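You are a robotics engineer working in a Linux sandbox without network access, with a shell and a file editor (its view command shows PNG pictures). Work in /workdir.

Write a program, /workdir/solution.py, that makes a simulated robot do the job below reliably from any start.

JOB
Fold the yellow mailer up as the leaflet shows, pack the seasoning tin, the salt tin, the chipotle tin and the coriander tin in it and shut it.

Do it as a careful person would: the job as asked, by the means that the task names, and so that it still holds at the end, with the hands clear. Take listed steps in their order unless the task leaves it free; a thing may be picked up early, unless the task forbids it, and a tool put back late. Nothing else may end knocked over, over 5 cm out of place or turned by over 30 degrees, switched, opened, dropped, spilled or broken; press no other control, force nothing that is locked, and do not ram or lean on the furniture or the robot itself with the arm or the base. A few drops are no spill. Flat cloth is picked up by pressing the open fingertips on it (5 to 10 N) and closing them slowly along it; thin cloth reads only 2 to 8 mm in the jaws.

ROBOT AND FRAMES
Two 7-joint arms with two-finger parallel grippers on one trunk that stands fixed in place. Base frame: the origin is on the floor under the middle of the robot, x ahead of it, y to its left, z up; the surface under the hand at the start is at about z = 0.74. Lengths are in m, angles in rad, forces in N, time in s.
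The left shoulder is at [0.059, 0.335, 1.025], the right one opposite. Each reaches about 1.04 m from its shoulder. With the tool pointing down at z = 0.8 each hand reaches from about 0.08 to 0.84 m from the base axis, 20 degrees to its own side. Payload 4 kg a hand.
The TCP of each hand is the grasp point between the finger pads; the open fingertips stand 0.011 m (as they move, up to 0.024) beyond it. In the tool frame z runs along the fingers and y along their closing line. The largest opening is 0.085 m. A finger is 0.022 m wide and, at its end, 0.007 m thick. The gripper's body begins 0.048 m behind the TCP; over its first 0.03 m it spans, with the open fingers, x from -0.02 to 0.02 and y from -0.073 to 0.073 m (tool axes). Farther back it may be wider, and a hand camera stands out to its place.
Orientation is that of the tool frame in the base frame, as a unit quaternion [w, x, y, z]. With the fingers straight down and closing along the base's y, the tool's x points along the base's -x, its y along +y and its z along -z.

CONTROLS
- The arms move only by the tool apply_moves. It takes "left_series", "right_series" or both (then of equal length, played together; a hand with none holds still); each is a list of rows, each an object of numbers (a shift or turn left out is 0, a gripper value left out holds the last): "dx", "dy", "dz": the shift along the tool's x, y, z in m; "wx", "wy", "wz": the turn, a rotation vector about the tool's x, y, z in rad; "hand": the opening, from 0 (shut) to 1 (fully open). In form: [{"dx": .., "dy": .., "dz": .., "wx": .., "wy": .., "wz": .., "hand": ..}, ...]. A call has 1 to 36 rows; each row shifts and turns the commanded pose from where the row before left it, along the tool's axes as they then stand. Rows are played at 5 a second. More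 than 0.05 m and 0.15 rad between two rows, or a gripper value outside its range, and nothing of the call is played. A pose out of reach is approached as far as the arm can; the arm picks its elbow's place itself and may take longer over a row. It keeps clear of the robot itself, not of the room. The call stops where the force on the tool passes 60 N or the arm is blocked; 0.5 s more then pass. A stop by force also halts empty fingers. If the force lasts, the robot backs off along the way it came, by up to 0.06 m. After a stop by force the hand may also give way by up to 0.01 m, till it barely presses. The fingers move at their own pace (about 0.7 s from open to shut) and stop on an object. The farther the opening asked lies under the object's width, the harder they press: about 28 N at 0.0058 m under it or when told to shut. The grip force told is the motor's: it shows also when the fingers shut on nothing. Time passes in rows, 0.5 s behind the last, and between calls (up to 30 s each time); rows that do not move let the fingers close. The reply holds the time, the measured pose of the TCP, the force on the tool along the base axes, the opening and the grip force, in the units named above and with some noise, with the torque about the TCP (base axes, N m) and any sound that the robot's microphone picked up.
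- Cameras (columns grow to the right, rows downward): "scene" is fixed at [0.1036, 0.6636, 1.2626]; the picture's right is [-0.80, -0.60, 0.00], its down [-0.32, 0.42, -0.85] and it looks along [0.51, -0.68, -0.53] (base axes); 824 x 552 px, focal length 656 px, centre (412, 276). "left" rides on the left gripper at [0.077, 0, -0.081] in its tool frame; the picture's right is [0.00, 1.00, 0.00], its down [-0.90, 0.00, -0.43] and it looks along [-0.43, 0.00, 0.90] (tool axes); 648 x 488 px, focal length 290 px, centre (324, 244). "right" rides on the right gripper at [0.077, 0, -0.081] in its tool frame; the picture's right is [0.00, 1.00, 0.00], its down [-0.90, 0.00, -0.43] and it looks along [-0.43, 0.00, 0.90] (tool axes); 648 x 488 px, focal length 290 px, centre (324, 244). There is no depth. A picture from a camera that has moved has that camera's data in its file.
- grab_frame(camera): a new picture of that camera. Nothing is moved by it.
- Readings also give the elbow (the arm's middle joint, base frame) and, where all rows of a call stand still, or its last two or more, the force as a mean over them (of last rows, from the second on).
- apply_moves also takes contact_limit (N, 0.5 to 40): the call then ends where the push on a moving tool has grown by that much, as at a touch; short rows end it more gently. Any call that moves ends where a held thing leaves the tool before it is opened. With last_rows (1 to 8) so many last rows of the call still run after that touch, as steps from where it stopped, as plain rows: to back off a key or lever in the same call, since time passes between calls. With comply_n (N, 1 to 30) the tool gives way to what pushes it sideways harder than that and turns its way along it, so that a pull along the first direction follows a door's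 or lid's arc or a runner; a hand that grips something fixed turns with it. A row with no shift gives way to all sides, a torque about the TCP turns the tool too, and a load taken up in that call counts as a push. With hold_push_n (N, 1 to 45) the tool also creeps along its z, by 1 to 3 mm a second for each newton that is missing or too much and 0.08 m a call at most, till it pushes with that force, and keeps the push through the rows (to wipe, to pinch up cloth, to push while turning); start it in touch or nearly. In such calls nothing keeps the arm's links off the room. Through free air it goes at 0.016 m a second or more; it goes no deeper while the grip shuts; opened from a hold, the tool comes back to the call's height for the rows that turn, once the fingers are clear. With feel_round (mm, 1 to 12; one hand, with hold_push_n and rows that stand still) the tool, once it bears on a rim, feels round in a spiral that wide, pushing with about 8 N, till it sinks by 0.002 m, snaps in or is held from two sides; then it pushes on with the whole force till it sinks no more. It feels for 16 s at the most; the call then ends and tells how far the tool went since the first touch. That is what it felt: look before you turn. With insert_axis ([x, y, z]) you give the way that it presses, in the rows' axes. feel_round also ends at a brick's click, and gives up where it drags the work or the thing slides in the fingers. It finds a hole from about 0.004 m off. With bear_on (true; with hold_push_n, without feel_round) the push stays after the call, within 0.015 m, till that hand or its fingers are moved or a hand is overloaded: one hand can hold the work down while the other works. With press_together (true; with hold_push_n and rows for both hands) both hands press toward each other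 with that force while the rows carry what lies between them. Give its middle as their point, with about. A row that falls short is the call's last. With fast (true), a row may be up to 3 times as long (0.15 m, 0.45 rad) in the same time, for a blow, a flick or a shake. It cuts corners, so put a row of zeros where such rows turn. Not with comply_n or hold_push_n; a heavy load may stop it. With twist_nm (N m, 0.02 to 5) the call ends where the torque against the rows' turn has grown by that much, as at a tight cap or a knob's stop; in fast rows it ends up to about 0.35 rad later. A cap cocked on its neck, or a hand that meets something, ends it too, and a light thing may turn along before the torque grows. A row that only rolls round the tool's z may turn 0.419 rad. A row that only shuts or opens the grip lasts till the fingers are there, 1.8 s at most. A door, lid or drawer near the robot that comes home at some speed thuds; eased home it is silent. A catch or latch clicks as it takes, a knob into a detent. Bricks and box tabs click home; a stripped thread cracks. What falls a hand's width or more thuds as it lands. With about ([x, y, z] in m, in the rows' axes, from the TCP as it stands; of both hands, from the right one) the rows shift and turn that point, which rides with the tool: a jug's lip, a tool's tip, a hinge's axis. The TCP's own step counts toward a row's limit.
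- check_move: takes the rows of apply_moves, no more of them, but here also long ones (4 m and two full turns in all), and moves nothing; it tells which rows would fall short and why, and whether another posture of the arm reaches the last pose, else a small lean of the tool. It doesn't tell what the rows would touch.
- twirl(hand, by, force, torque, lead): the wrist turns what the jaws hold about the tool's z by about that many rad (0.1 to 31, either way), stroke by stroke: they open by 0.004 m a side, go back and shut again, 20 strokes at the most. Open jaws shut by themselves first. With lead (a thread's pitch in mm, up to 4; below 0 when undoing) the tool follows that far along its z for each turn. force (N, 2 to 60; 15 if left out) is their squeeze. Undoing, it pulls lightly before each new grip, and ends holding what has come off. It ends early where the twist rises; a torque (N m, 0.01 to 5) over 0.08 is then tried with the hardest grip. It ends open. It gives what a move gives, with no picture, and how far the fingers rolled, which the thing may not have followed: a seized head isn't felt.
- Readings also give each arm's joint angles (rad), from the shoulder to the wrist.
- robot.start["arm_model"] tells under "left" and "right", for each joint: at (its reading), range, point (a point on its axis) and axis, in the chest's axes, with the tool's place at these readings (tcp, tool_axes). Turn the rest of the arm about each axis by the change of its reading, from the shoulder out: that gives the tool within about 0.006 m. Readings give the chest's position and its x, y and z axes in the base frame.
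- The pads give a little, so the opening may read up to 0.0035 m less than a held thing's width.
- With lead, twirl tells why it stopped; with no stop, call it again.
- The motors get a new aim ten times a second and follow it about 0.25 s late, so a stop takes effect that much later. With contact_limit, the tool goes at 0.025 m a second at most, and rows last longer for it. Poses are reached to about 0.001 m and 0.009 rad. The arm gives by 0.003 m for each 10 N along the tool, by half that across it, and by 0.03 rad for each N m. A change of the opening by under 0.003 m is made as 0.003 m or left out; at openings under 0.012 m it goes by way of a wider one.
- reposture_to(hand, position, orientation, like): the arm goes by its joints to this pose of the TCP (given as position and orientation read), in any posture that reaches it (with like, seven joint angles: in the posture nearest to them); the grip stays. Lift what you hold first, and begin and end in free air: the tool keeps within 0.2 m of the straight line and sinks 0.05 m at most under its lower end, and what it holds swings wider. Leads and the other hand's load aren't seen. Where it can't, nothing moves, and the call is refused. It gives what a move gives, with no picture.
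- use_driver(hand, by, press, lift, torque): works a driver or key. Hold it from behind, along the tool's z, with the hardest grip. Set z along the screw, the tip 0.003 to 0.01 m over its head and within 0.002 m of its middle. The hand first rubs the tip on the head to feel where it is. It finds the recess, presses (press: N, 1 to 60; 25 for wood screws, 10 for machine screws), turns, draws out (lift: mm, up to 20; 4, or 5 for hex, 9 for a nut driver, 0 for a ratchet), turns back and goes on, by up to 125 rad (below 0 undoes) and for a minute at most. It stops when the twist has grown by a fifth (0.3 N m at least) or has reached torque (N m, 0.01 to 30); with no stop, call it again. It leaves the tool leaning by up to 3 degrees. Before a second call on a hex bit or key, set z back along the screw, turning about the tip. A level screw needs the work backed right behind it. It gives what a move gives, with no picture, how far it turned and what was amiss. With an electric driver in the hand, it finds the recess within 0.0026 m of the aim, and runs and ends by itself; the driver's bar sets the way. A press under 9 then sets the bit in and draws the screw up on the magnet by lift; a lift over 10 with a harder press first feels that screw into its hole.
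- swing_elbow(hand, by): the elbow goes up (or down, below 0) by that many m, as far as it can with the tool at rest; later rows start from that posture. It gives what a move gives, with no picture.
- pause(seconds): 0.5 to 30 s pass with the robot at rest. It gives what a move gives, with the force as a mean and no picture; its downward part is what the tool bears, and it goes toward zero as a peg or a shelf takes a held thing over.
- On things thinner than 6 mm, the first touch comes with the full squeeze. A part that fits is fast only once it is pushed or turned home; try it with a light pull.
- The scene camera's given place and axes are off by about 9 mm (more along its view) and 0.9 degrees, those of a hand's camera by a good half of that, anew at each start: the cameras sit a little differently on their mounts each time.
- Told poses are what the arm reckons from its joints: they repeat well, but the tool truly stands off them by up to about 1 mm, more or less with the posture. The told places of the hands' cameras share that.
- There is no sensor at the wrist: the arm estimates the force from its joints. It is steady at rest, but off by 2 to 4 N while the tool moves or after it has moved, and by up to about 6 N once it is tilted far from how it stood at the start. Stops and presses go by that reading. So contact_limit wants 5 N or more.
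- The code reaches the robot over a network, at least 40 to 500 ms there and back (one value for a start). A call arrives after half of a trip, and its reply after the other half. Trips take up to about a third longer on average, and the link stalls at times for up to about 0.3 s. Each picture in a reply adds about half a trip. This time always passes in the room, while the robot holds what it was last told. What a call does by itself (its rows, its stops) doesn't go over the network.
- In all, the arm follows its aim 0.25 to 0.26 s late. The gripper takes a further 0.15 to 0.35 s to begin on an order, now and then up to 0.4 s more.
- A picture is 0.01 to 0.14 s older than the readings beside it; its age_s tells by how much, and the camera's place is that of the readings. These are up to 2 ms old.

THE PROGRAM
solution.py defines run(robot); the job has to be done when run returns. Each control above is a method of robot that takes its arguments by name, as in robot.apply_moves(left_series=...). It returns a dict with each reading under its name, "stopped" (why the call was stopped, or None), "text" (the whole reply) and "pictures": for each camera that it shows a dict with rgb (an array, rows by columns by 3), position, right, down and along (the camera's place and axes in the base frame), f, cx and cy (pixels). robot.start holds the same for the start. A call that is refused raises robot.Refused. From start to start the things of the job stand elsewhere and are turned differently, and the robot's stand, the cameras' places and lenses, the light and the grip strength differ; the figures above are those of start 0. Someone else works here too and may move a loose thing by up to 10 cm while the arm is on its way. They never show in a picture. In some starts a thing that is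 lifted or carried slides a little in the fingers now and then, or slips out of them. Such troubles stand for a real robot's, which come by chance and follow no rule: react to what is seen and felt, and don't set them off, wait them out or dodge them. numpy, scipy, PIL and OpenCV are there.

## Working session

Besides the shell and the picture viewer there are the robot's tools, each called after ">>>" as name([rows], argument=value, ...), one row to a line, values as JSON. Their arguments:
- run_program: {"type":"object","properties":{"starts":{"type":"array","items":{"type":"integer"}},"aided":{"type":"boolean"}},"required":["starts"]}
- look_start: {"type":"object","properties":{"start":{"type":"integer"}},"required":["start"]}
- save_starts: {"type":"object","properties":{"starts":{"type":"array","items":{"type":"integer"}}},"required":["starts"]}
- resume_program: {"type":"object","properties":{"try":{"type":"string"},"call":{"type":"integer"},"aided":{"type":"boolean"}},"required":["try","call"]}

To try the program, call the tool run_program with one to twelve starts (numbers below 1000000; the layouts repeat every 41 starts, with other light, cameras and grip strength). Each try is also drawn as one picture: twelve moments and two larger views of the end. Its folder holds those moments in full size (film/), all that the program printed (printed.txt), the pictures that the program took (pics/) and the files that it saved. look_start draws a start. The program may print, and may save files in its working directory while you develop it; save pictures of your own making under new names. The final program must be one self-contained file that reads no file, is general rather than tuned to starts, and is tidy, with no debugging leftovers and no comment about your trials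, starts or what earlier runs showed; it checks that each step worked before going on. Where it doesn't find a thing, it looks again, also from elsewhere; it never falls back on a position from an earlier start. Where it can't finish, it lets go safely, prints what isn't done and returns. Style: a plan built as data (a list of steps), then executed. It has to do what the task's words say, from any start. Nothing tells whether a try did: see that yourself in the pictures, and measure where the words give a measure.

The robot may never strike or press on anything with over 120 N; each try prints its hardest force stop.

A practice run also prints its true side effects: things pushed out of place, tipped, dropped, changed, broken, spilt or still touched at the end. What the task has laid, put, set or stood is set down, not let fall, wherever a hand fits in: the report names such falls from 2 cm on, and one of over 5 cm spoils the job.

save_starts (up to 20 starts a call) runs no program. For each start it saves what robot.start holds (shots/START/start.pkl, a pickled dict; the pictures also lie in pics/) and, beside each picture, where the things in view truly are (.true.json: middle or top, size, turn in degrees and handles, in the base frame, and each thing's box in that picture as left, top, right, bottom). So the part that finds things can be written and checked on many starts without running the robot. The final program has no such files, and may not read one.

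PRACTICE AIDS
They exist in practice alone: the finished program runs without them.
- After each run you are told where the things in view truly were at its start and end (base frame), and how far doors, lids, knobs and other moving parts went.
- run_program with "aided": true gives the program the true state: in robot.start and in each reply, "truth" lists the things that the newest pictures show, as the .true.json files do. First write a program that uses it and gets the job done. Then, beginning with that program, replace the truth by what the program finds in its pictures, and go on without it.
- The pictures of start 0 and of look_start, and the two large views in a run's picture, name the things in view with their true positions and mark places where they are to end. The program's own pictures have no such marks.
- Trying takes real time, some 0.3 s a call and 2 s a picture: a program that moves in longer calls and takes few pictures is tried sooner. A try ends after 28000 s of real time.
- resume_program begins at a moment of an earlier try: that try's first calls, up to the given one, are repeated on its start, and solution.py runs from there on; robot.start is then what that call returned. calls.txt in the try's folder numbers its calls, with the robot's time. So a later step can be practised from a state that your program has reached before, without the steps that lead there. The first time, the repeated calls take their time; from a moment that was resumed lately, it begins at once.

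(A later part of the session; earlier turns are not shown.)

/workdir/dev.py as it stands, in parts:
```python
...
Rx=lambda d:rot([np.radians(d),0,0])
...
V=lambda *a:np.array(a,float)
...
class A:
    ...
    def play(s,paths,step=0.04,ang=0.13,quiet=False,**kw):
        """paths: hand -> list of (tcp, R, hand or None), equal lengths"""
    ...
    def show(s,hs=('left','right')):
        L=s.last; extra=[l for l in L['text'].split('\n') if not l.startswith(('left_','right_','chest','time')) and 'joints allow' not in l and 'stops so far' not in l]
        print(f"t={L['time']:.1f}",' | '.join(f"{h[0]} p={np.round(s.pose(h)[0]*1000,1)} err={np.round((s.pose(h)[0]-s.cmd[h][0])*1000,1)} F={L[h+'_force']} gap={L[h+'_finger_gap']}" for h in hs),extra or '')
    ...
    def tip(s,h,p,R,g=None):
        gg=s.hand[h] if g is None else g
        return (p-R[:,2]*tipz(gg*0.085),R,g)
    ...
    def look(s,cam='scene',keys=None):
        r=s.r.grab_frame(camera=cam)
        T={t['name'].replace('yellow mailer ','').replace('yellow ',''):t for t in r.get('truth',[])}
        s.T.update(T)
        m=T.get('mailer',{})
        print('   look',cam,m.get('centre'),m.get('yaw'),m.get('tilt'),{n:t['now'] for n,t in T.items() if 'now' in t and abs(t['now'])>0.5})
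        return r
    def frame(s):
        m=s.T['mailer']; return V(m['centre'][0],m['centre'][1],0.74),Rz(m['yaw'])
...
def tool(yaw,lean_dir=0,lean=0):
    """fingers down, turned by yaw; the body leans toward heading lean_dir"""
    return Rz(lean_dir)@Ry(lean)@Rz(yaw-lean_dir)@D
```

>>> run_program(starts=[0], aided=true)

```text
start 0: the program ran to its end; ended at 143 s after 80 calls; force stops 0; side effects: gift is still touched; picture: runs/020_start0/film.png
truly, at the start (base frame, m): yellow mailer middle [0.487, 0.023, 0.741], turned -69.0 degrees; seasoning tin middle [0.431, 0.333, 0.749], turned -157.0 degrees; yellow mailer inside top [0.491, 0.025, 0.743], turned -69.0 degrees; salt tin middle [0.565, 0.308, 0.749], turned 136.0 degrees; chipotle tin middle [0.502, -0.334, 0.749], turned -171.0 degrees; coriander tin middle [0.654, -0.383, 0.749], turned -150.0 degrees; yellow mailer right inner wall middle [0.552, -0.146, 0.741], turned to -0.0 degrees (shut 90.0, open 0.0); yellow mailer right wall top middle [0.54, -0.117, 0.741], turned to -0.0 degrees (shut 90.0, open 0.0); yellow mailer right front ear middle [0.451, -0.105, 0.741], turned to -0.0 degrees (shut 90.0, open 0.0); yellow mailer right outer wall middle [0.529, -0.086, 0.741], turned to -0.0 degrees (shut 90.0, open 0.0); yellow mailer right back ear middle [0.599, -0.049, 0.741], turned to 0.0 degrees (shut 90.0, open 0.0); yellow mailer left back ear middle [0.523, 0.152, 0.741], turned to 0.0 degrees (shut 90.0, open 0.0); yellow mailer left wall top middle [0.434, 0.163, 0.741], turned to -0.0 degrees (shut 90.0, open 0.0); yellow mailer left outer wall middle [0.445, 0.133, 0.741], turned to -0.0 degrees (shut 90.0, open 0.0); yellow mailer left inner wall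 middle [0.423, 0.193, 0.741], turned to -0.0 degrees (shut 90.0, open 0.0); yellow mailer left lid wing middle [0.601, 0.172, 0.741], turned to 0.0 degrees (shut 90.0, open 0.0)
truly, at the end (base frame, m): yellow mailer middle [0.502, 0.027, 0.741], turned -70.0 degrees; seasoning tin middle [0.431, 0.333, 0.749], turned -157.0 degrees; yellow mailer inside top [0.506, 0.028, 0.743], turned -70.0 degrees; salt tin middle [0.565, 0.308, 0.749], turned 136.0 degrees; yellow mailer front wall middle [0.428, 0.0, 0.748], turned to 13.6 degrees (shut 90.0, open 0.0); yellow mailer back wall middle [0.578, 0.054, 0.742], turned to 0.0 degrees (shut 90.0, open 0.0); yellow mailer left outer wall middle [0.463, 0.137, 0.742], turned to 0.0 degrees (shut 90.0, open 0.0); yellow mailer left back ear middle [0.54, 0.154, 0.742], turned to 0.0 degrees (shut 90.0, open 0.0); yellow mailer left front ear middle [0.392, 0.101, 0.748], turned to 0.0 degrees (shut 90.0, open 0.0); yellow mailer left wall top middle [0.452, 0.168, 0.742], turned to -0.0 degrees (shut 90.0, open 0.0); yellow mailer lid middle [0.652, 0.08, 0.742], turned to -0.0 degrees (shut 90.0, open 0.0); yellow mailer right front ear middle [0.465, -0.101, 0.748], turned to 0.0 degrees (shut 90.0, open 0.0); yellow mailer right back ear middle [0.613, -0.048, 0.742], turned to 0.0 degrees (shut 90.0, open 0.0); yellow mailer right outer wall middle [0.542, -0.084, 0.742], turned to 0.0 degrees (shut 90.0, open 0.0); yellow mailer left lid wing middle [0.62, 0.173, 0.742], turned to 0.0 degrees (shut 90.0, open 0.0); yellow mailer left inner wall middle [0.441, 0.197, 0.742], turned to -0.0 degrees (shut 90.0, open 0.0)
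truly, parts that move: yellow mailer right inner wall turns from 90 (shut) to 0 (open) degrees: -0 at the start, -0 to -0 on the way, -0 at the end; yellow mailer right wall top turns from 90 (shut) to 0 (open) degrees: -0 at the start, -0 to -0 on the way, -0 at the end; yellow mailer right front ear turns from 90 (shut) to 0 (open) degrees: -0 at the start, -0 to -0 on the way, 0 at the end; yellow mailer right outer wall turns from 90 (shut) to 0 (open) degrees: -0 at the start, -0 to -0 on the way, 0 at the end; yellow mailer right back ear turns from 90 (shut) to 0 (open) degrees: 0 at the start, 0 to 0 on the way, 0 at the end; yellow mailer left back ear turns from 90 (shut) to 0 (open) degrees: 0 at the start, 0 to 0 on the way, 0 at the end; yellow mailer left wall top turns from 90 (shut) to 0 (open) degrees: -0 at the start, -0 to -0 on the way, -0 at the end; yellow mailer left outer wall turns from 90 (shut) to 0 (open) degrees: -0 at the start, -0 to 0.1 on the way, 0 at the end
```

```bash
cd /workdir && ./L
```

```text
/workdir/runs/020_start0
   look scene [0.487, 0.023, 0.741] -69.0 0 {}
t=8.5 l p=[468.6  43.1 766.7] err=[-0.1 -0.2 16.7] F=[-4.5, 5.3, 36.3] gap=0.0 
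TEST -5 -2 52
t=10.8 r p=[367.9  -1.2 764. ] err=[-0.1  0.   1.3] F=[0.0, -0.3, 3.9] gap=0.0 
t=12.6 r p=[374.7   2.1 764.2] err=[-4.5 -1.   1.5] F=[-7.2, -3.5, 5.8] gap=0.0 
t=14.3 r p=[375.4   2.2 771.6] err=[-4.9 -1.3 -1.9] F=[-4.9, -1.9, -1.8] gap=0.0 
   look right [0.487, 0.023, 0.741] -69.0 0 {'front wall': 7.4}
TEST -5 -2 49
t=17.6 r p=[368.3  -0.8 764.1] err=[0.3 0.4 1.4] F=[-0.5, -0.8, 5.0] gap=0.0 
t=19.6 r p=[375.6   1.7 763.9] err=[-6.4 -2.4  1.2] F=[-11.2, -5.3, 7.2] gap=0.0 
t=21.3 r p=[375.9   2.  770.2] err=[-7.1 -2.5 -2.7] F=[-8.8, -3.8, -0.9] gap=0.0 
   look right [0.487, 0.023, 0.741] -69.0 0 {'front wall': 6.3}
TEST -5 -1 52
t=24.7 r p=[ 3.678e+02 -7.000e-01  7.641e+02] err=[-0.2  0.5  0.4] F=[0.9, 0.8, 1.2] gap=0.0 
t=26.4 r p=[375.2   1.8 764.3] err=[-4.  -1.3  0.6] F=[-6.8, -1.6, 1.5] gap=0.0 
t=28.2 r p=[375.8   1.8 772.5] err=[-4.5 -1.7 -2. ] F=[-5.0, -0.5, -2.7] gap=0.0 
   look right [0.488, 0.023, 0.741] -69.0 0 {'front wall': 8.2}
TEST -5 -3 49
t=31.6 r p=[368.7  -1.5 764.1] err=[ 0.7 -0.3  2.4] F=[0.3, 0.3, 5.8] gap=0.0 
t=33.5 r p=[375.5   2.3 764.2] err=[-6.5 -1.8  2.5] F=[-11.0, -4.9, 8.0] gap=0.0 
t=35.2 r p=[376.    2.4 769.6] err=[-7.  -2.1 -2.3] F=[-9.1, -3.4, -1.1] gap=0.0 
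   look right [0.488, 0.023, 0.741] -69.0 0 {'front wall': 5.6}
TEST 0 -2 52
t=38.6 r p=[366.   -1.9 763.9] err=[-0.   0.1  1.7] F=[0.3, -0.2, 1.7] gap=0.0 
t=40.3 r p=[373.5   0.9 763.8] err=[-3.7 -1.4  1.6] F=[-7.4, -3.7, 5.2] gap=0.0 
t=42.1 r p=[374.2   1.3 770.7] err=[-4.1 -1.4 -2.3] F=[-5.8, -0.5, -1.7] gap=0.0 
   look right [0.488, 0.023, 0.741] -69.0 0 {'front wall': 7.4}
TEST 0 -2 49
t=45.4 r p=[366.2  -1.1 763.9] err=[0.2 0.9 1.7] F=[0.6, 1.2, 2.3] gap=0.0 
t=47.4 r p=[374.4   0.8 763.8] err=[-5.6 -2.6  1.6] F=[-11.1, -4.0, 7.2] gap=0.0 
t=49.1 r p=[374.9   1.  769.9] err=[-6.1 -2.7 -2.5] F=[-9.1, -2.8, -0.6] gap=0.0 
   look right [0.488, 0.023, 0.741] -69.0 0 {'front wall': 5.9}
TEST -10 -2 50
t=52.7 r p=[3.702e+02 2.000e-01 7.643e+02] err=[0.2 0.7 1.3] F=[0.3, -1.1, 3.2] gap=0.0 
t=54.7 r p=[377.7   2.7 764.1] err=[-5.4 -1.8  1.1] F=[-8.7, -5.1, 6.0] gap=0.0 
t=56.4 r p=[378.2   2.9 771.7] err=[-5.9 -2.  -1.7] F=[-7.7, -3.2, -1.6] gap=0.0 
   look right [0.488, 0.023, 0.741] -69.0 0 {'front wall': 7.6}
TEST -5 -2 46
t=59.7 r p=[ 3.688e+02 -4.000e-01  7.641e+02] err=[0.8 0.8 1.4] F=[1.6, -1.3, 2.0] gap=0.0 
t=61.9 r p=[376.6   2.4 764.3] err=[-8.2 -2.8  1.6] F=[-11.9, -6.6, 8.4] gap=0.0 
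t=63.6 r p=[379.    3.  770.6] err=[-6.8 -2.6 -1.7] F=[-8.6, -4.1, -0.9] gap=0.0 
   look right [0.491, 0.023, 0.741] -69.0 0 {'front wall': 6.2}
TEST -5 -2 50
t=67.0 r p=[368.7  -0.8 764.1] err=[0.7 0.4 1.4] F=[-0.9, 0.1, 2.5] gap=0.0 
t=68.9 r p=[377.8   3.2 764.3] err=[-3.3 -0.6  1.6] F=[-7.8, -2.9, 5.5] gap=0.0 
t=70.6 r p=[378.5   3.2 771.4] err=[-3.6 -1.  -1.7] F=[-6.1, -0.6, -2.2] gap=0.0 
   look right [0.491, 0.023, 0.741] -69.0 0 {'front wall': 7.2}
t=74.2 r p=[388.9   7.2 797.8] err=[-5.9 -1.8 -0.2] F=[-9.0, -4.0, 2.9] gap=0.0 
   look right [0.491, 0.023, 0.741] -69.0 0 {'front wall': 35.9}
t=78.5 l p=[517.9  61.2 767.2] err=[-2.2 -1.9 17.2] F=[-8.6, 2.9, 33.8] gap=0.0 
   look right [0.501, 0.027, 0.741] -70.0 0 {'front wall': 13.6}
t=86.0 r p=[434.2  24.1 798. ] err=[0.4 0.1 0.8] F=[-0.3, 0.4, -0.9] gap=0.0 
   look right [0.501, 0.027, 0.741] -70.0 0 {'front wall': 13.6}
   look right [0.501, 0.027, 0.741] -70.0 0 {'front wall': 13.6}
t=93.4 r p=[434.4  24.6 797.9] err=[0.6 0.6 0.7] F=[0.2, -1.4, -2.1] gap=0.0 
   look right [0.502, 0.027, 0.741] -70.0 0 {'front wall': 13.6}
   look right [0.502, 0.027, 0.741] -70.0 0 {'front wall': 13.6}
t=116.5 r p=[449.4  29.7 790. ] err=[0.9 0.1 0.1] F=[0.0, -1.0, -1.1] gap=0.0 
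   look right [0.502, 0.027, 0.741] -70.0 0 {'front wall': 13.6}
   look right [0.502, 0.027, 0.741] -70.0 0 {'front wall': 13.6}
t=123.7 r p=[460.9  33.9 784.8] err=[ 1.  -0.1  0.7] F=[0.0, -1.3, -2.0] gap=0.0 
   look right [0.502, 0.027, 0.741] -70.0 0 {'front wall': 13.6}
   look right [0.502, 0.027, 0.741] -70.0 0 {'front wall': 13.6}
t=131.1 r p=[466.5  36.5 774.2] err=[1.5 0.5 0. ] F=[0.6, -1.2, -1.6] gap=0.0 
   look right [0.502, 0.027, 0.741] -70.0 0 {'front wall': 13.6}
   look right [0.502, 0.027, 0.741] -70.0 0 {'front wall': 13.6}
t=138.4 r p=[467.2  37.2 768.1] err=[1.4 0.9 0.2] F=[0.3, -0.8, -1.3] gap=0.0 
   look right [0.502, 0.027, 0.741] -70.0 0 {'front wall': 13.6}
   look right [0.502, 0.027, 0.741] -70.0 0 {'front wall': 13.6}
   look scene [0.502, 0.027, 0.741] -70.0 0 {'front wall': 13.6}
```

```bash
cd /workdir
cat > solution.py <<'EOF'
import sys; sys.path.insert(0,'/workdir')
from dev import *
def run(robot):
    a=A(robot)
    a.look('scene')
    o,M=a.frame()
    P=lambda x,y,z:o+M@V(x,y,z)/1000
    RL=M@tool(90,110,42)
    a.play({'right':[a.tip('right',P(-20,-125,60),M@tool(0),0)]},quiet=True)
    a.play({'left':[a.tip('left',P(-20,30,80),RL,0)]},quiet=True)
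    a.play({'left':[a.tip('left',P(-20,30,-8),RL)]},step=0.01)
    def arc(t,L=55,lean=-5,dz=-2):
        t=np.radians(t); R=M@tool(0,270,lean)
        return a.tip('right',P(-20,-51.4-L*np.cos(t),dz+L*np.sin(t))+M@Rx(lean)@V(0,-6.5,0)/1000,R)
    def push(t,L=45,lean=35):
        t=np.radians(t); l=np.radians(lean)
        c=V(-51.4,1.4)+L*V(-np.cos(t),np.sin(t))+1.4*V(-np.sin(t),-np.cos(t))
        n=V(np.sin(t),np.cos(t)); e=V(np.cos(l),np.sin(l))
        c=c-6.5*e*np.clip(n@e*4,-1,1)
        return a.tip('right',P(-20,c[0],c[1]),M@tool(0,270,lean),0)
    a.play({'right':[arc(0,64,-5,6),arc(0,64)]},step=0.01)
    a.play({'right':[arc(0,51)]},step=0.003)
    a.play({'right':[arc(t,51) for t in (3,6,9,12,16,20,25,35,45,55)]},step=0.004)
    a.look('right')
    a.play({'right':[arc(55,70),arc(30,90)]},step=0.02,quiet=True)
    a.play({'right':[push(30,90),push(5,80)]},step=0.02,quiet=True)
    a.look('right')
    o,M=a.frame()
    for top,back,w in ((120,45,0),(120,45,15),(140,55,0),(155,60,0),(170,70,0),(178,70,0)):
        a.play({'right':[push(t) for t in np.linspace(8 if top==120 and not w else back-10,top,12)]})
        if w: robot.pause(seconds=w)
        a.look('right')
        a.play({'right':[push(t) for t in np.linspace(top,back,8)]},quiet=True)
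        a.look('right')
    a.look('scene')
EOF
```

```text
(no output)
```

>>> run_program(starts=[0], aided=true)

```text
start 0: the program ran to its end; ended at 84 s after 37 calls; force stops 0; side effects: gift is still touched; picture: runs/021_start0/film.png
truly, at the start (base frame, m): yellow mailer middle [0.487, 0.023, 0.741], turned -69.0 degrees; seasoning tin middle [0.431, 0.333, 0.749], turned -157.0 degrees; yellow mailer inside top [0.491, 0.025, 0.743], turned -69.0 degrees; salt tin middle [0.565, 0.308, 0.749], turned 136.0 degrees; chipotle tin middle [0.502, -0.334, 0.749], turned -171.0 degrees; coriander tin middle [0.654, -0.383, 0.749], turned -150.0 degrees; yellow mailer right inner wall middle [0.552, -0.146, 0.741], turned to -0.0 degrees (shut 90.0, open 0.0); yellow mailer right wall top middle [0.54, -0.117, 0.741], turned to -0.0 degrees (shut 90.0, open 0.0); yellow mailer right front ear middle [0.451, -0.105, 0.741], turned to -0.0 degrees (shut 90.0, open 0.0); yellow mailer right outer wall middle [0.529, -0.086, 0.741], turned to -0.0 degrees (shut 90.0, open 0.0); yellow mailer right back ear middle [0.599, -0.049, 0.741], turned to 0.0 degrees (shut 90.0, open 0.0); yellow mailer left back ear middle [0.523, 0.152, 0.741], turned to 0.0 degrees (shut 90.0, open 0.0); yellow mailer left wall top middle [0.434, 0.163, 0.741], turned to -0.0 degrees (shut 90.0, open 0.0); yellow mailer left outer wall middle [0.445, 0.133, 0.741], turned to -0.0 degrees (shut 90.0, open 0.0); yellow mailer left inner wall middle [0.423, 0.193, 0.741], turned to -0.0 degrees (shut 90.0, open 0.0); yellow mailer left lid wing middle [0.601, 0.172, 0.741], turned to 0.0 degrees (shut 90.0, open 0.0)
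truly, at the end (base frame, m): yellow mailer middle [0.493, 0.023, 0.741], turned -69.0 degrees; seasoning tin middle [0.431, 0.333, 0.749], turned -157.0 degrees; yellow mailer inside top [0.497, 0.025, 0.743], turned -69.0 degrees; salt tin middle [0.565, 0.308, 0.749], turned 136.0 degrees; yellow mailer back wall middle [0.569, 0.051, 0.742], turned to 0.1 degrees (shut 90.0, open 0.0); yellow mailer front wall middle [0.446, 0.006, 0.77], turned to 92.6 degrees (shut 90.0, open 0.0); yellow mailer left front ear middle [0.397, 0.096, 0.77], turned to -40.1 degrees (shut 90.0, open 0.0); yellow mailer left back ear middle [0.53, 0.151, 0.742], turned to 0.0 degrees (shut 90.0, open 0.0); yellow mailer left outer wall middle [0.452, 0.133, 0.742], turned to 0.2 degrees (shut 90.0, open 0.0); yellow mailer lid middle [0.643, 0.079, 0.742], turned to -0.0 degrees (shut 90.0, open 0.0); yellow mailer right front ear middle [0.469, -0.095, 0.77], turned to -40.1 degrees (shut 90.0, open 0.0); yellow mailer left wall top middle [0.441, 0.163, 0.742], turned to 0.0 degrees (shut 90.0, open 0.0); yellow mailer left lid wing middle [0.609, 0.171, 0.742], turned to 0.0 degrees (shut 90.0, open 0.0); yellow mailer right back ear middle [0.605, -0.05, 0.742], turned to 0.0 degrees (shut 90.0, open 0.0); yellow mailer right outer wall middle [0.535, -0.087, 0.742], turned to 0.2 degrees (shut 90.0, open 0.0); yellow mailer left inner wall middle [0.43, 0.193, 0.742], turned to -0.0 degrees (shut 90.0, open 0.0)
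truly, parts that move: yellow mailer right inner wall turns from 90 (shut) to 0 (open) degrees: -0 at the start, -0 to -0 on the way, -0 at the end; yellow mailer right wall top turns from 90 (shut) to 0 (open) degrees: -0 at the start, -0 to -0 on the way, -0 at the end; yellow mailer right front ear turns from 90 (shut) to 0 (open) degrees: -0 at the start, -78.3 to -0 on the way, -40.1 at the end; yellow mailer right outer wall turns from 90 (shut) to 0 (open) degrees: -0 at the start, -0 to 0.2 on the way, 0.2 at the end; yellow mailer right back ear turns from 90 (shut) to 0 (open) degrees: 0 at the start, 0 to 0 on the way, 0 at the end; yellow mailer left back ear turns from 90 (shut) to 0 (open) degrees: 0 at the start, 0 to 0 on the way, 0 at the end; yellow mailer left wall top turns from 90 (shut) to 0 (open) degrees: -0 at the start, -0 to -0 on the way, 0 at the end; yellow mailer left outer wall turns from 90 (shut) to 0 (open) degrees: -0 at the start, -0 to 0.5 on the way, 0.2 at the end
```

```bash
cd /workdir && ./L
```

```text
/workdir/runs/021_start0
   look scene [0.487, 0.023, 0.741] -69.0 0 {}
t=8.7 l p=[520.   63.2 767.1] err=[-0.1  0.1 17.1] F=[-5.6, 5.6, 34.7] gap=0.0 
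t=11.0 r p=[367.5  -1.3 764. ] err=[-0.5 -0.1  1.3] F=[0.5, -0.7, 5.7] gap=0.0 
t=12.9 r p=[375.    2.1 764.3] err=[-5.2 -1.3  1.6] F=[-7.7, -5.0, 8.1] gap=0.0 
t=17.3 r p=[394.    8.4 805.2] err=[-6.5 -2.8  0.7] F=[-10.5, -7.0, 6.5] gap=0.0 
   look right [0.489, 0.023, 0.741] -69.0 0 {'front wall': 46.1}
   look right [0.489, 0.023, 0.741] -69.0 0 {'front wall': 19.9}
t=27.0 r p=[434.9  23.5 798.3] err=[-0.9 -0.5  1.1] F=[-3.6, -3.5, -1.5] gap=0.0 
   look right [0.489, 0.023, 0.741] -69.0 0 {'front wall': 115.8}
   look right [0.49, 0.023, 0.741] -69.0 0 {'front wall': 60.7}
t=34.2 r p=[435.5  24.3 797.9] err=[-0.3  0.3  0.7] F=[-1.8, -2.4, -0.1] gap=0.0 
   look right [0.49, 0.022, 0.741] -69.0 0 {'front wall': 116.7}
   look right [0.49, 0.022, 0.741] -69.0 0 {'front wall': 68.8}
t=57.5 r p=[447.1  28.8 789.8] err=[-3.4 -0.8 -0.1] F=[-5.4, -3.2, 0.6] gap=0.0 
   look right [0.49, 0.022, 0.741] -69.0 0 {'front wall': 136.2, 'left front ear': -3.1, 'right front ear': -3.1}
   look right [0.49, 0.022, 0.741] -69.0 0 {'front wall': 75.5, 'left front ear': -1.1, 'right front ear': -1.1}
t=64.7 r p=[453.8  30.8 786.1] err=[-8.1 -3.2  2. ] F=[-16.5, -7.8, 6.6] gap=0.0 
   look right [0.492, 0.023, 0.741] -69.0 0 {'front wall': 145.6, 'left front ear': -23.4, 'right front ear': -23.4}
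   look right [0.492, 0.023, 0.741] -69.0 0 {'front wall': 81.7, 'left front ear': -9.9, 'right front ear': -9.9}
t=71.8 r p=[457.8  32.5 781.5] err=[-9.2 -3.5  7.3] F=[-21.0, -12.0, 18.9] gap=0.0 
   look right [0.493, 0.023, 0.741] -69.0 0 {'front wall': 157.5, 'left front ear': -63.1, 'right front ear': -63.1}
   look right [0.493, 0.023, 0.741] -69.0 0 {'front wall': 88.4, 'left front ear': -35.1, 'right front ear': -35.1}
t=79.0 r p=[462.2  34.2 776.1] err=[-5.6 -2.1  8.2] F=[-14.8, -9.3, 19.2] gap=0.0 
   look right [0.493, 0.023, 0.741] -69.0 0 {'front wall': 161.2, 'left front ear': -78.3, 'right front ear': -78.3}
   look right [0.493, 0.023, 0.741] -69.0 0 {'front wall': 92.6, 'left front ear': -40.1, 'right front ear': -40.1}
   look scene [0.493, 0.023, 0.741] -69.0 0 {'front wall': 92.6, 'left front ear': -40.1, 'right front ear': -40.1}
```

```bash
cd /workdir
cut -c1-150 runs/021_start0/calls.txt | head -20
cat > solution.py <<'EOF'
import sys; sys.path.insert(0,'/workdir')
from dev import *
def run(robot):
    a=A(robot)
    a.look('scene')
    o,M=a.frame()
    P=lambda x,y,z:o+M@V(x,y,z)/1000
    def push(t,L=45,lean=35):
        t=np.radians(t); l=np.radians(lean)
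        c=V(-51.4,1.4)+L*V(-np.cos(t),np.sin(t))+1.4*V(-np.sin(t),-np.cos(t))
        n=V(np.sin(t),np.cos(t)); e=V(np.cos(l),np.sin(l))
        c=c-6.5*e*np.clip(n@e*4,-1,1)
        return a.tip('right',P(-20,c[0],c[1]),M@tool(0,270,lean),0)
    for top,back,w in ((120,45,0),(120,45,0),(120,45,0),(120,45,5),(120,45,10),(120,45,20),(120,45,30),(120,45,60),(120,45,60),(135,45,0),(135,45,30)):
        a.play({'right':[push(t) for t in np.linspace(8 if top==120 and not w else back-10,top,12)]},quiet=True)
        while w>0: robot.pause(seconds=min(w,30)); w-=30
        a.look('right')
        a.play({'right':[push(t) for t in np.linspace(top,back,8)]},quiet=True)
        a.show(['right'])
        a.look('right')
    robot.pause(seconds=30);robot.pause(seconds=30)
    a.look('right')
EOF
```

```text
1 0.2 s grab_frame
2 3.4 s apply_moves
3 5.9 s apply_moves
4 8.7 s apply_moves
5 11.0 s apply_moves
6 12.9 s apply_moves
7 17.3 s apply_moves
8 17.7 s grab_frame
9 19.5 s apply_moves
10 23.0 s apply_moves
11 23.4 s grab_frame
12 27.0 s apply_moves
13 27.4 s grab_frame
14 30.2 s apply_moves
15 30.6 s grab_frame
16 34.2 s apply_moves
17 50.1 s pause
18 50.5 s grab_frame
19 53.5 s apply_moves
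20 53.9 s grab_frame
```

>>> resume_program(try="runs/021_start0", call=10, aided=true)

```text
start 0: the program ran to its end; ended at 389 s after 57 calls; force stops 0; side effects: gift is still touched; picture: runs/022_start0/film.png
truly, at the start (base frame, m): yellow mailer middle [0.487, 0.023, 0.741], turned -69.0 degrees; seasoning tin middle [0.431, 0.333, 0.749], turned -157.0 degrees; yellow mailer inside top [0.491, 0.025, 0.743], turned -69.0 degrees; salt tin middle [0.565, 0.308, 0.749], turned 136.0 degrees; chipotle tin middle [0.502, -0.334, 0.749], turned -171.0 degrees; coriander tin middle [0.654, -0.383, 0.749], turned -150.0 degrees; yellow mailer right inner wall middle [0.552, -0.146, 0.741], turned to -0.0 degrees (shut 90.0, open 0.0); yellow mailer right wall top middle [0.54, -0.117, 0.741], turned to -0.0 degrees (shut 90.0, open 0.0); yellow mailer right front ear middle [0.451, -0.105, 0.741], turned to -0.0 degrees (shut 90.0, open 0.0); yellow mailer right outer wall middle [0.529, -0.086, 0.741], turned to -0.0 degrees (shut 90.0, open 0.0); yellow mailer right back ear middle [0.599, -0.049, 0.741], turned to 0.0 degrees (shut 90.0, open 0.0); yellow mailer left back ear middle [0.523, 0.152, 0.741], turned to 0.0 degrees (shut 90.0, open 0.0); yellow mailer left wall top middle [0.434, 0.163, 0.741], turned to -0.0 degrees (shut 90.0, open 0.0); yellow mailer left outer wall middle [0.445, 0.133, 0.741], turned to -0.0 degrees (shut 90.0, open 0.0); yellow mailer left inner wall middle [0.423, 0.193, 0.741], turned to -0.0 degrees (shut 90.0, open 0.0); yellow mailer left lid wing middle [0.601, 0.172, 0.741], turned to 0.0 degrees (shut 90.0, open 0.0)
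truly, at the end (base frame, m): yellow mailer middle [0.491, 0.021, 0.741], turned -70.0 degrees; seasoning tin middle [0.431, 0.333, 0.749], turned -157.0 degrees; yellow mailer inside top [0.495, 0.022, 0.743], turned -70.0 degrees; salt tin middle [0.565, 0.308, 0.749], turned 136.0 degrees; yellow mailer back wall middle [0.567, 0.049, 0.742], turned to 0.0 degrees (shut 90.0, open 0.0); yellow mailer front wall middle [0.437, 0.001, 0.77], turned to 77.9 degrees (shut 90.0, open 0.0); yellow mailer left back ear middle [0.528, 0.149, 0.742], turned to 0.0 degrees (shut 90.0, open 0.0); yellow mailer left front ear middle [0.4, 0.101, 0.768], turned to -0.0 degrees (shut 90.0, open 0.0); yellow mailer left outer wall middle [0.45, 0.131, 0.742], turned to 0.2 degrees (shut 90.0, open 0.0); yellow mailer lid middle [0.641, 0.076, 0.742], turned to -0.0 degrees (shut 90.0, open 0.0); yellow mailer left wall top middle [0.439, 0.161, 0.742], turned to -0.0 degrees (shut 90.0, open 0.0); yellow mailer left lid wing middle [0.606, 0.168, 0.742], turned to -0.0 degrees (shut 90.0, open 0.0); yellow mailer right back ear middle [0.603, -0.052, 0.742], turned to 0.0 degrees (shut 90.0, open 0.0); yellow mailer right front ear middle [0.475, -0.1, 0.768], turned to -0.0 degrees (shut 90.0, open 0.0); yellow mailer right outer wall middle [0.532, -0.089, 0.742], turned to 0.2 degrees (shut 90.0, open 0.0); yellow mailer left inner wall middle [0.428, 0.191, 0.742], turned to -0.0 degrees (shut 90.0, open 0.0)
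truly, parts that move: yellow mailer right inner wall turns from 90 (shut) to 0 (open) degrees: -0 at the start, -0 to -0 on the way, -0 at the end; yellow mailer right wall top turns from 90 (shut) to 0 (open) degrees: -0 at the start, -0 to -0 on the way, -0 at the end; yellow mailer right front ear turns from 90 (shut) to 0 (open) degrees: -0 at the start, -0 to -0 on the way, -0 at the end; yellow mailer right outer wall turns from 90 (shut) to 0 (open) degrees: -0 at the start, -0 to 0.4 on the way, 0.2 at the end; yellow mailer right back ear turns from 90 (shut) to 0 (open) degrees: 0 at the start, 0 to 0 on the way, 0 at the end; yellow mailer left back ear turns from 90 (shut) to 0 (open) degrees: 0 at the start, 0 to 0 on the way, 0 at the end; yellow mailer left wall top turns from 90 (shut) to 0 (open) degrees: -0 at the start, -0 to -0 on the way, -0 at the end; yellow mailer left outer wall turns from 90 (shut) to 0 (open) degrees: -0 at the start, -0 to 0.4 on the way, 0.2 at the end
```

```bash
cd /workdir && ./L | cut -c1-140
```

```text
/workdir/runs/022_start0
   look scene [0.489, 0.023, 0.741] -69.0 0 {'front wall': 19.9}
   look right [0.489, 0.023, 0.741] -69.0 0 {'front wall': 115.2}
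t=30.2 r p=[384.9   4.8 788.6] err=[-0.4  0.2  0.3] F=[0.0, -0.7, -1.6] gap=0.0 
   look right [0.489, 0.023, 0.741] -69.0 0 {'front wall': 60.4}
   look right [0.489, 0.023, 0.741] -69.0 0 {'front wall': 116.2}
t=37.4 r p=[384.6   4.1 788.8] err=[-0.7 -0.5  0.5] F=[0.6, -1.4, -2.3] gap=0.0 
   look right [0.49, 0.023, 0.741] -69.0 0 {'front wall': 64.2}
   look right [0.49, 0.022, 0.741] -69.0 0 {'front wall': 115.9}
t=44.6 r p=[384.5   5.3 788.5] err=[-0.8  0.7  0.2] F=[0.1, -0.5, -1.7] gap=0.0 
   look right [0.49, 0.022, 0.741] -69.0 0 {'front wall': 66.0}
   look right [0.49, 0.022, 0.741] -69.0 0 {'front wall': 115.4}
t=57.8 r p=[384.5   4.6 788.2] err=[-0.8 -0.  -0.1] F=[1.0, -1.1, -1.6] gap=0.0 
   look right [0.49, 0.022, 0.741] -69.0 0 {'front wall': 67.5}
   look right [0.49, 0.022, 0.741] -69.0 0 {'front wall': 116.0}
t=75.9 r p=[384.5   4.8 788.5] err=[-0.8  0.2  0.2] F=[0.3, -0.5, -1.4] gap=0.0 
   look right [0.49, 0.022, 0.741] -69.0 0 {'front wall': 68.0}
   look right [0.49, 0.022, 0.741] -69.0 0 {'front wall': 115.5}
t=104.0 r p=[384.7   4.9 788.3] err=[-0.6  0.3 -0. ] F=[1.4, -0.8, -1.2] gap=0.0 
   look right [0.49, 0.022, 0.741] -69.0 0 {'front wall': 68.0}
   look right [0.49, 0.021, 0.741] -69.0 0 {'front wall': 115.6}
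t=142.2 r p=[384.9   4.7 788.4] err=[-0.4  0.1  0.1] F=[1.0, -0.9, -1.2] gap=0.0 
   look right [0.49, 0.021, 0.741] -69.0 0 {'front wall': 68.0}
   look right [0.491, 0.021, 0.741] -69.0 0 {'front wall': 115.1}
t=211.2 r p=[384.8   4.7 788.3] err=[-0.5  0.1 -0. ] F=[0.5, -0.7, -0.7] gap=0.0 
   look right [0.491, 0.021, 0.741] -69.0 0 {'front wall': 68.0}
   look right [0.491, 0.021, 0.741] -70.0 0 {'front wall': 115.4}
t=280.3 r p=[384.1   4.6 788.9] err=[-1.2 -0.   0.6] F=[0.3, -0.2, -1.9] gap=0.0 
   look right [0.491, 0.021, 0.741] -70.0 0 {'front wall': 68.0}
   look right [0.491, 0.021, 0.741] -70.0 0 {'front wall': 131.2}
t=287.5 r p=[384.5   4.3 788.4] err=[-0.8 -0.3  0.1] F=[-0.3, -0.6, -1.4] gap=0.0 
   look right [0.491, 0.021, 0.741] -70.0 0 {'front wall': 73.2}
   look right [0.491, 0.021, 0.741] -70.0 0 {'front wall': 131.2}
t=325.6 r p=[384.8   4.7 789.1] err=[-0.5  0.1  0.8] F=[1.0, -1.3, -2.0] gap=0.0 
   look right [0.491, 0.021, 0.741] -70.0 0 {'front wall': 77.9}
   look right [0.491, 0.021, 0.741] -70.0 0 {'front wall': 77.9}
```

```bash
cd /workdir
cat > solution.py <<'EOF'
import sys; sys.path.insert(0,'/workdir')
from dev import *
def run(robot):
    a=A(robot)
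    a.look('scene')
    o,M=a.frame()
    P=lambda x,y,z:o+M@V(x,y,z)/1000
    RL=M@tool(0,180,35)
    a.play({'right':[a.tip('right',P(220,-24,60),M@tool(90),0)]},quiet=True)
    a.play({'left':[a.tip('left',P(-10,-20,80),RL,0)]},quiet=True)
    a.play({'left':[a.tip('left',P(-10,-20,-8),RL)]},step=0.01)
    RR=lambda lean:M@tool(90,0,lean)
    cs=lambda t:V(np.cos(np.radians(t)),np.sin(np.radians(t)))
    def arc(t,L,lean=-5,dz=-2):
        c=V(150,dz)+L*V(*cs(t))+6.5*cs(-lean)
        return a.tip('right',P(c[0],-24,c[1]),RR(lean),0)
    def push(h,t,r,lean,y=-10):
        n=cs(t-90); c=h+r*cs(t)+n*(1.4+6.5*abs(n@cs(-lean)))
        return a.tip('right',P(c[0],y,c[1]),RR(lean),0)
    a.play({'right':[arc(0,66,-5,8),arc(0,66)]},step=0.01)
    a.play({'right':[arc(0,53)]},step=0.003)
    a.play({'right':[arc(t,53) for t in (3,6,9,12,16,20)]},step=0.004)
    a.look('right')
    a.play({'right':[arc(t,53) for t in (25,35,45,55,65)]},step=0.004)
    a.look('right')
    a.play({'right':[arc(65,72),arc(30,90)]},step=0.02,quiet=True)
    H=V(150,1.4)
    a.play({'right':[push(H,30,90,40),push(H,12,75,40)]},step=0.02,quiet=True)
    a.look('right')
    a.play({'right':[push(H,14,48,40)]+[push(H,t,48,40) for t in (30,45,60)]},step=0.01)
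    a.look('right')
    a.play({'right':[push(H+V(-2,4),t,46,l) for t,l in ((75,35),(90,30),(105,25),(120,20))]},step=0.01)
    a.look('right')
    a.play({'right':[push(V(146.3,8.3),t,42,20) for t in (135,150,165,180)]},step=0.01)
    robot.pause(seconds=5)
    a.look('right'); a.look('scene')
    a.play({'right':[push(V(146.3,8.3),t,42,20) for t in (160,140,120,100,80,60)]},step=0.02)
    a.look('right'); a.look('scene')
EOF
```

```text
(no output)
```

>>> run_program(starts=[0], aided=true)

```text
start 0: the program ran to its end; ended at 45 s after 24 calls; force stops 0; side effects: gift is still touched; picture: runs/023_start0/film.png
truly, at the start (base frame, m): yellow mailer middle [0.487, 0.023, 0.741], turned -69.0 degrees; seasoning tin middle [0.431, 0.333, 0.749], turned -157.0 degrees; yellow mailer inside top [0.491, 0.025, 0.743], turned -69.0 degrees; salt tin middle [0.565, 0.308, 0.749], turned 136.0 degrees; chipotle tin middle [0.502, -0.334, 0.749], turned -171.0 degrees; coriander tin middle [0.654, -0.383, 0.749], turned -150.0 degrees; yellow mailer right inner wall middle [0.552, -0.146, 0.741], turned to -0.0 degrees (shut 90.0, open 0.0); yellow mailer right wall top middle [0.54, -0.117, 0.741], turned to -0.0 degrees (shut 90.0, open 0.0); yellow mailer right front ear middle [0.451, -0.105, 0.741], turned to -0.0 degrees (shut 90.0, open 0.0); yellow mailer right outer wall middle [0.529, -0.086, 0.741], turned to -0.0 degrees (shut 90.0, open 0.0); yellow mailer right back ear middle [0.599, -0.049, 0.741], turned to 0.0 degrees (shut 90.0, open 0.0); yellow mailer left back ear middle [0.523, 0.152, 0.741], turned to 0.0 degrees (shut 90.0, open 0.0); yellow mailer left wall top middle [0.434, 0.163, 0.741], turned to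 -0.0 degrees (shut 90.0, open 0.0); yellow mailer left outer wall middle [0.445, 0.133, 0.741], turned to -0.0 degrees (shut 90.0, open 0.0); yellow mailer left inner wall middle [0.423, 0.193, 0.741], turned to -0.0 degrees (shut 90.0, open 0.0); yellow mailer left lid wing middle [0.601, 0.172, 0.741], turned to 0.0 degrees (shut 90.0, open 0.0)
truly, at the end (base frame, m): yellow mailer middle [0.488, 0.023, 0.741], turned -69.0 degrees; seasoning tin middle [0.431, 0.333, 0.749], turned -157.0 degrees; yellow mailer inside top [0.491, 0.024, 0.743], turned -69.0 degrees; salt tin middle [0.565, 0.308, 0.749], turned 136.0 degrees; chipotle tin middle [0.502, -0.334, 0.749], turned -171.0 degrees; yellow mailer right inner wall middle [0.541, -0.116, 0.772], turned to 91.6 degrees (shut 90.0, open 0.0); yellow mailer right wall top middle [0.541, -0.117, 0.743], turned to 5.9 degrees (shut 90.0, open 0.0); yellow mailer front wall middle [0.413, -0.006, 0.742], turned to 0.0 degrees (shut 90.0, open 0.0); yellow mailer right outer wall middle [0.53, -0.087, 0.742], turned to 1.3 degrees (shut 90.0, open 0.0); yellow mailer left outer wall middle [0.446, 0.133, 0.742], turned to 0.0 degrees (shut 90.0, open 0.0); yellow mailer left front ear middle [0.376, 0.095, 0.742], turned to 0.0 degrees (shut 90.0, open 0.0); yellow mailer back wall middle [0.563, 0.052, 0.741], turned to -0.0 degrees (shut 90.0, open 0.0); yellow mailer right front ear middle [0.452, -0.106, 0.742], turned to 0.0 degrees (shut 90.0, open 0.0); yellow mailer left wall top middle [0.434, 0.163, 0.742], turned to -0.0 degrees (shut 90.0, open 0.0); yellow mailer right back ear middle [0.6, -0.049, 0.742], turned to 0.0 degrees (shut 90.0, open 0.0); yellow mailer left back ear middle [0.523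, 0.151, 0.742], turned to 0.0 degrees (shut 90.0, open 0.0)
truly, parts that move: yellow mailer right inner wall turns from 90 (shut) to 0 (open) degrees: -0 at the start, -0 to 154.5 on the way, 91.6 at the end; yellow mailer right wall top turns from 90 (shut) to 0 (open) degrees: -0 at the start, -0.1 to 16.7 on the way, 5.9 at the end; yellow mailer right front ear turns from 90 (shut) to 0 (open) degrees: -0 at the start, -0 to -0 on the way, 0 at the end; yellow mailer right outer wall turns from 90 (shut) to 0 (open) degrees: -0 at the start, -0 to 15 on the way, 1.3 at the end; yellow mailer right back ear turns from 90 (shut) to 0 (open) degrees: 0 at the start, 0 to 0 on the way, 0 at the end; yellow mailer left back ear turns from 90 (shut) to 0 (open) degrees: 0 at the start, 0 to 0 on the way, 0 at the end; yellow mailer left wall top turns from 90 (shut) to 0 (open) degrees: -0 at the start, -0 to -0 on the way, -0 at the end; yellow mailer left outer wall turns from 90 (shut) to 0 (open) degrees: -0 at the start, -0 to -0 on the way, 0 at the end
```

```bash
cd /workdir && ./L | cut -c1-200
```

```text
/workdir/runs/023_start0
   look scene [0.487, 0.023, 0.741] -69.0 0 {}
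t=8.6 l p=[460.1  38.  768.1] err=[ 0.3 -0.1 16.3] F=[-5.2, 3.1, 35.7] gap=0.0 
t=10.9 r p=[ 543.3 -190.2  764. ] err=[-0.3  1.1  1.3] F=[0.0, 0.3, 4.0] gap=0.0 
t=12.9 r p=[ 540.8 -184.2  764.4] err=[ 1.9 -5.   1.7] F=[2.9, -7.0, 5.0] gap=0.0 
t=15.0 r p=[ 539.9 -181.6  780.8] err=[ 2.1 -5.4 -0. ] F=[4.9, -5.5, 0.0] gap=0.0 
   look right [0.487, 0.023, 0.741] -69.0 0 {'right inner wall': 7.8, 'right wall top': 7.8}
t=19.4 r p=[ 529.9 -155.2  814.6] err=[ 2.  -4.6  3.9] F=[1.4, -5.6, 6.9] gap=0.0 
   look right [0.487, 0.023, 0.741] -69.0 0 {'right inner wall': 55.4, 'right wall top': 7.6}
   look right [0.487, 0.023, 0.741] -69.0 0 {'right inner wall': 25.6}
t=28.1 r p=[ 547.3 -163.5  797.8] err=[-0.7  0.4  0.2] F=[0.8, -1.8, -0.7] gap=0.0 
   look right [0.487, 0.023, 0.741] -69.0 0 {'right inner wall': 41.8, 'right wall top': 7.3, 'right outer wall': 10.6}
t=31.3 r p=[ 527.2 -110.6  810.8] err=[ 0.  -1.1  0. ] F=[1.0, -2.5, 0.2] gap=0.0 
   look right [0.487, 0.023, 0.741] -69.0 0 {'right inner wall': 103.8, 'right wall top': 12.0, 'right outer wall': 14.7}
t=34.3 r p=[517.6 -85.9 775.9] err=[-0.4 -0.2  1.2] F=[0.6, -2.0, 2.2] gap=0.0 
   look right [0.488, 0.023, 0.741] -69.0 0 {'right inner wall': 154.5, 'right wall top': 16.7}
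   look scene [0.488, 0.023, 0.741] -69.0 0 {'right inner wall': 154.4, 'right wall top': 16.7}
t=43.9 r p=[ 542.7 -150.9  803.2] err=[-0.3 -0.1 -0.3] F=[0.8, -0.5, -0.7] gap=0.0 
   look right [0.488, 0.023, 0.741] -69.0 0 {'right inner wall': 91.6, 'right wall top': 5.9, 'right outer wall': 1.3}
   look scene [0.488, 0.023, 0.741] -69.0 0 {'right inner wall': 91.6, 'right wall top': 5.9, 'right outer wall': 1.3}
```

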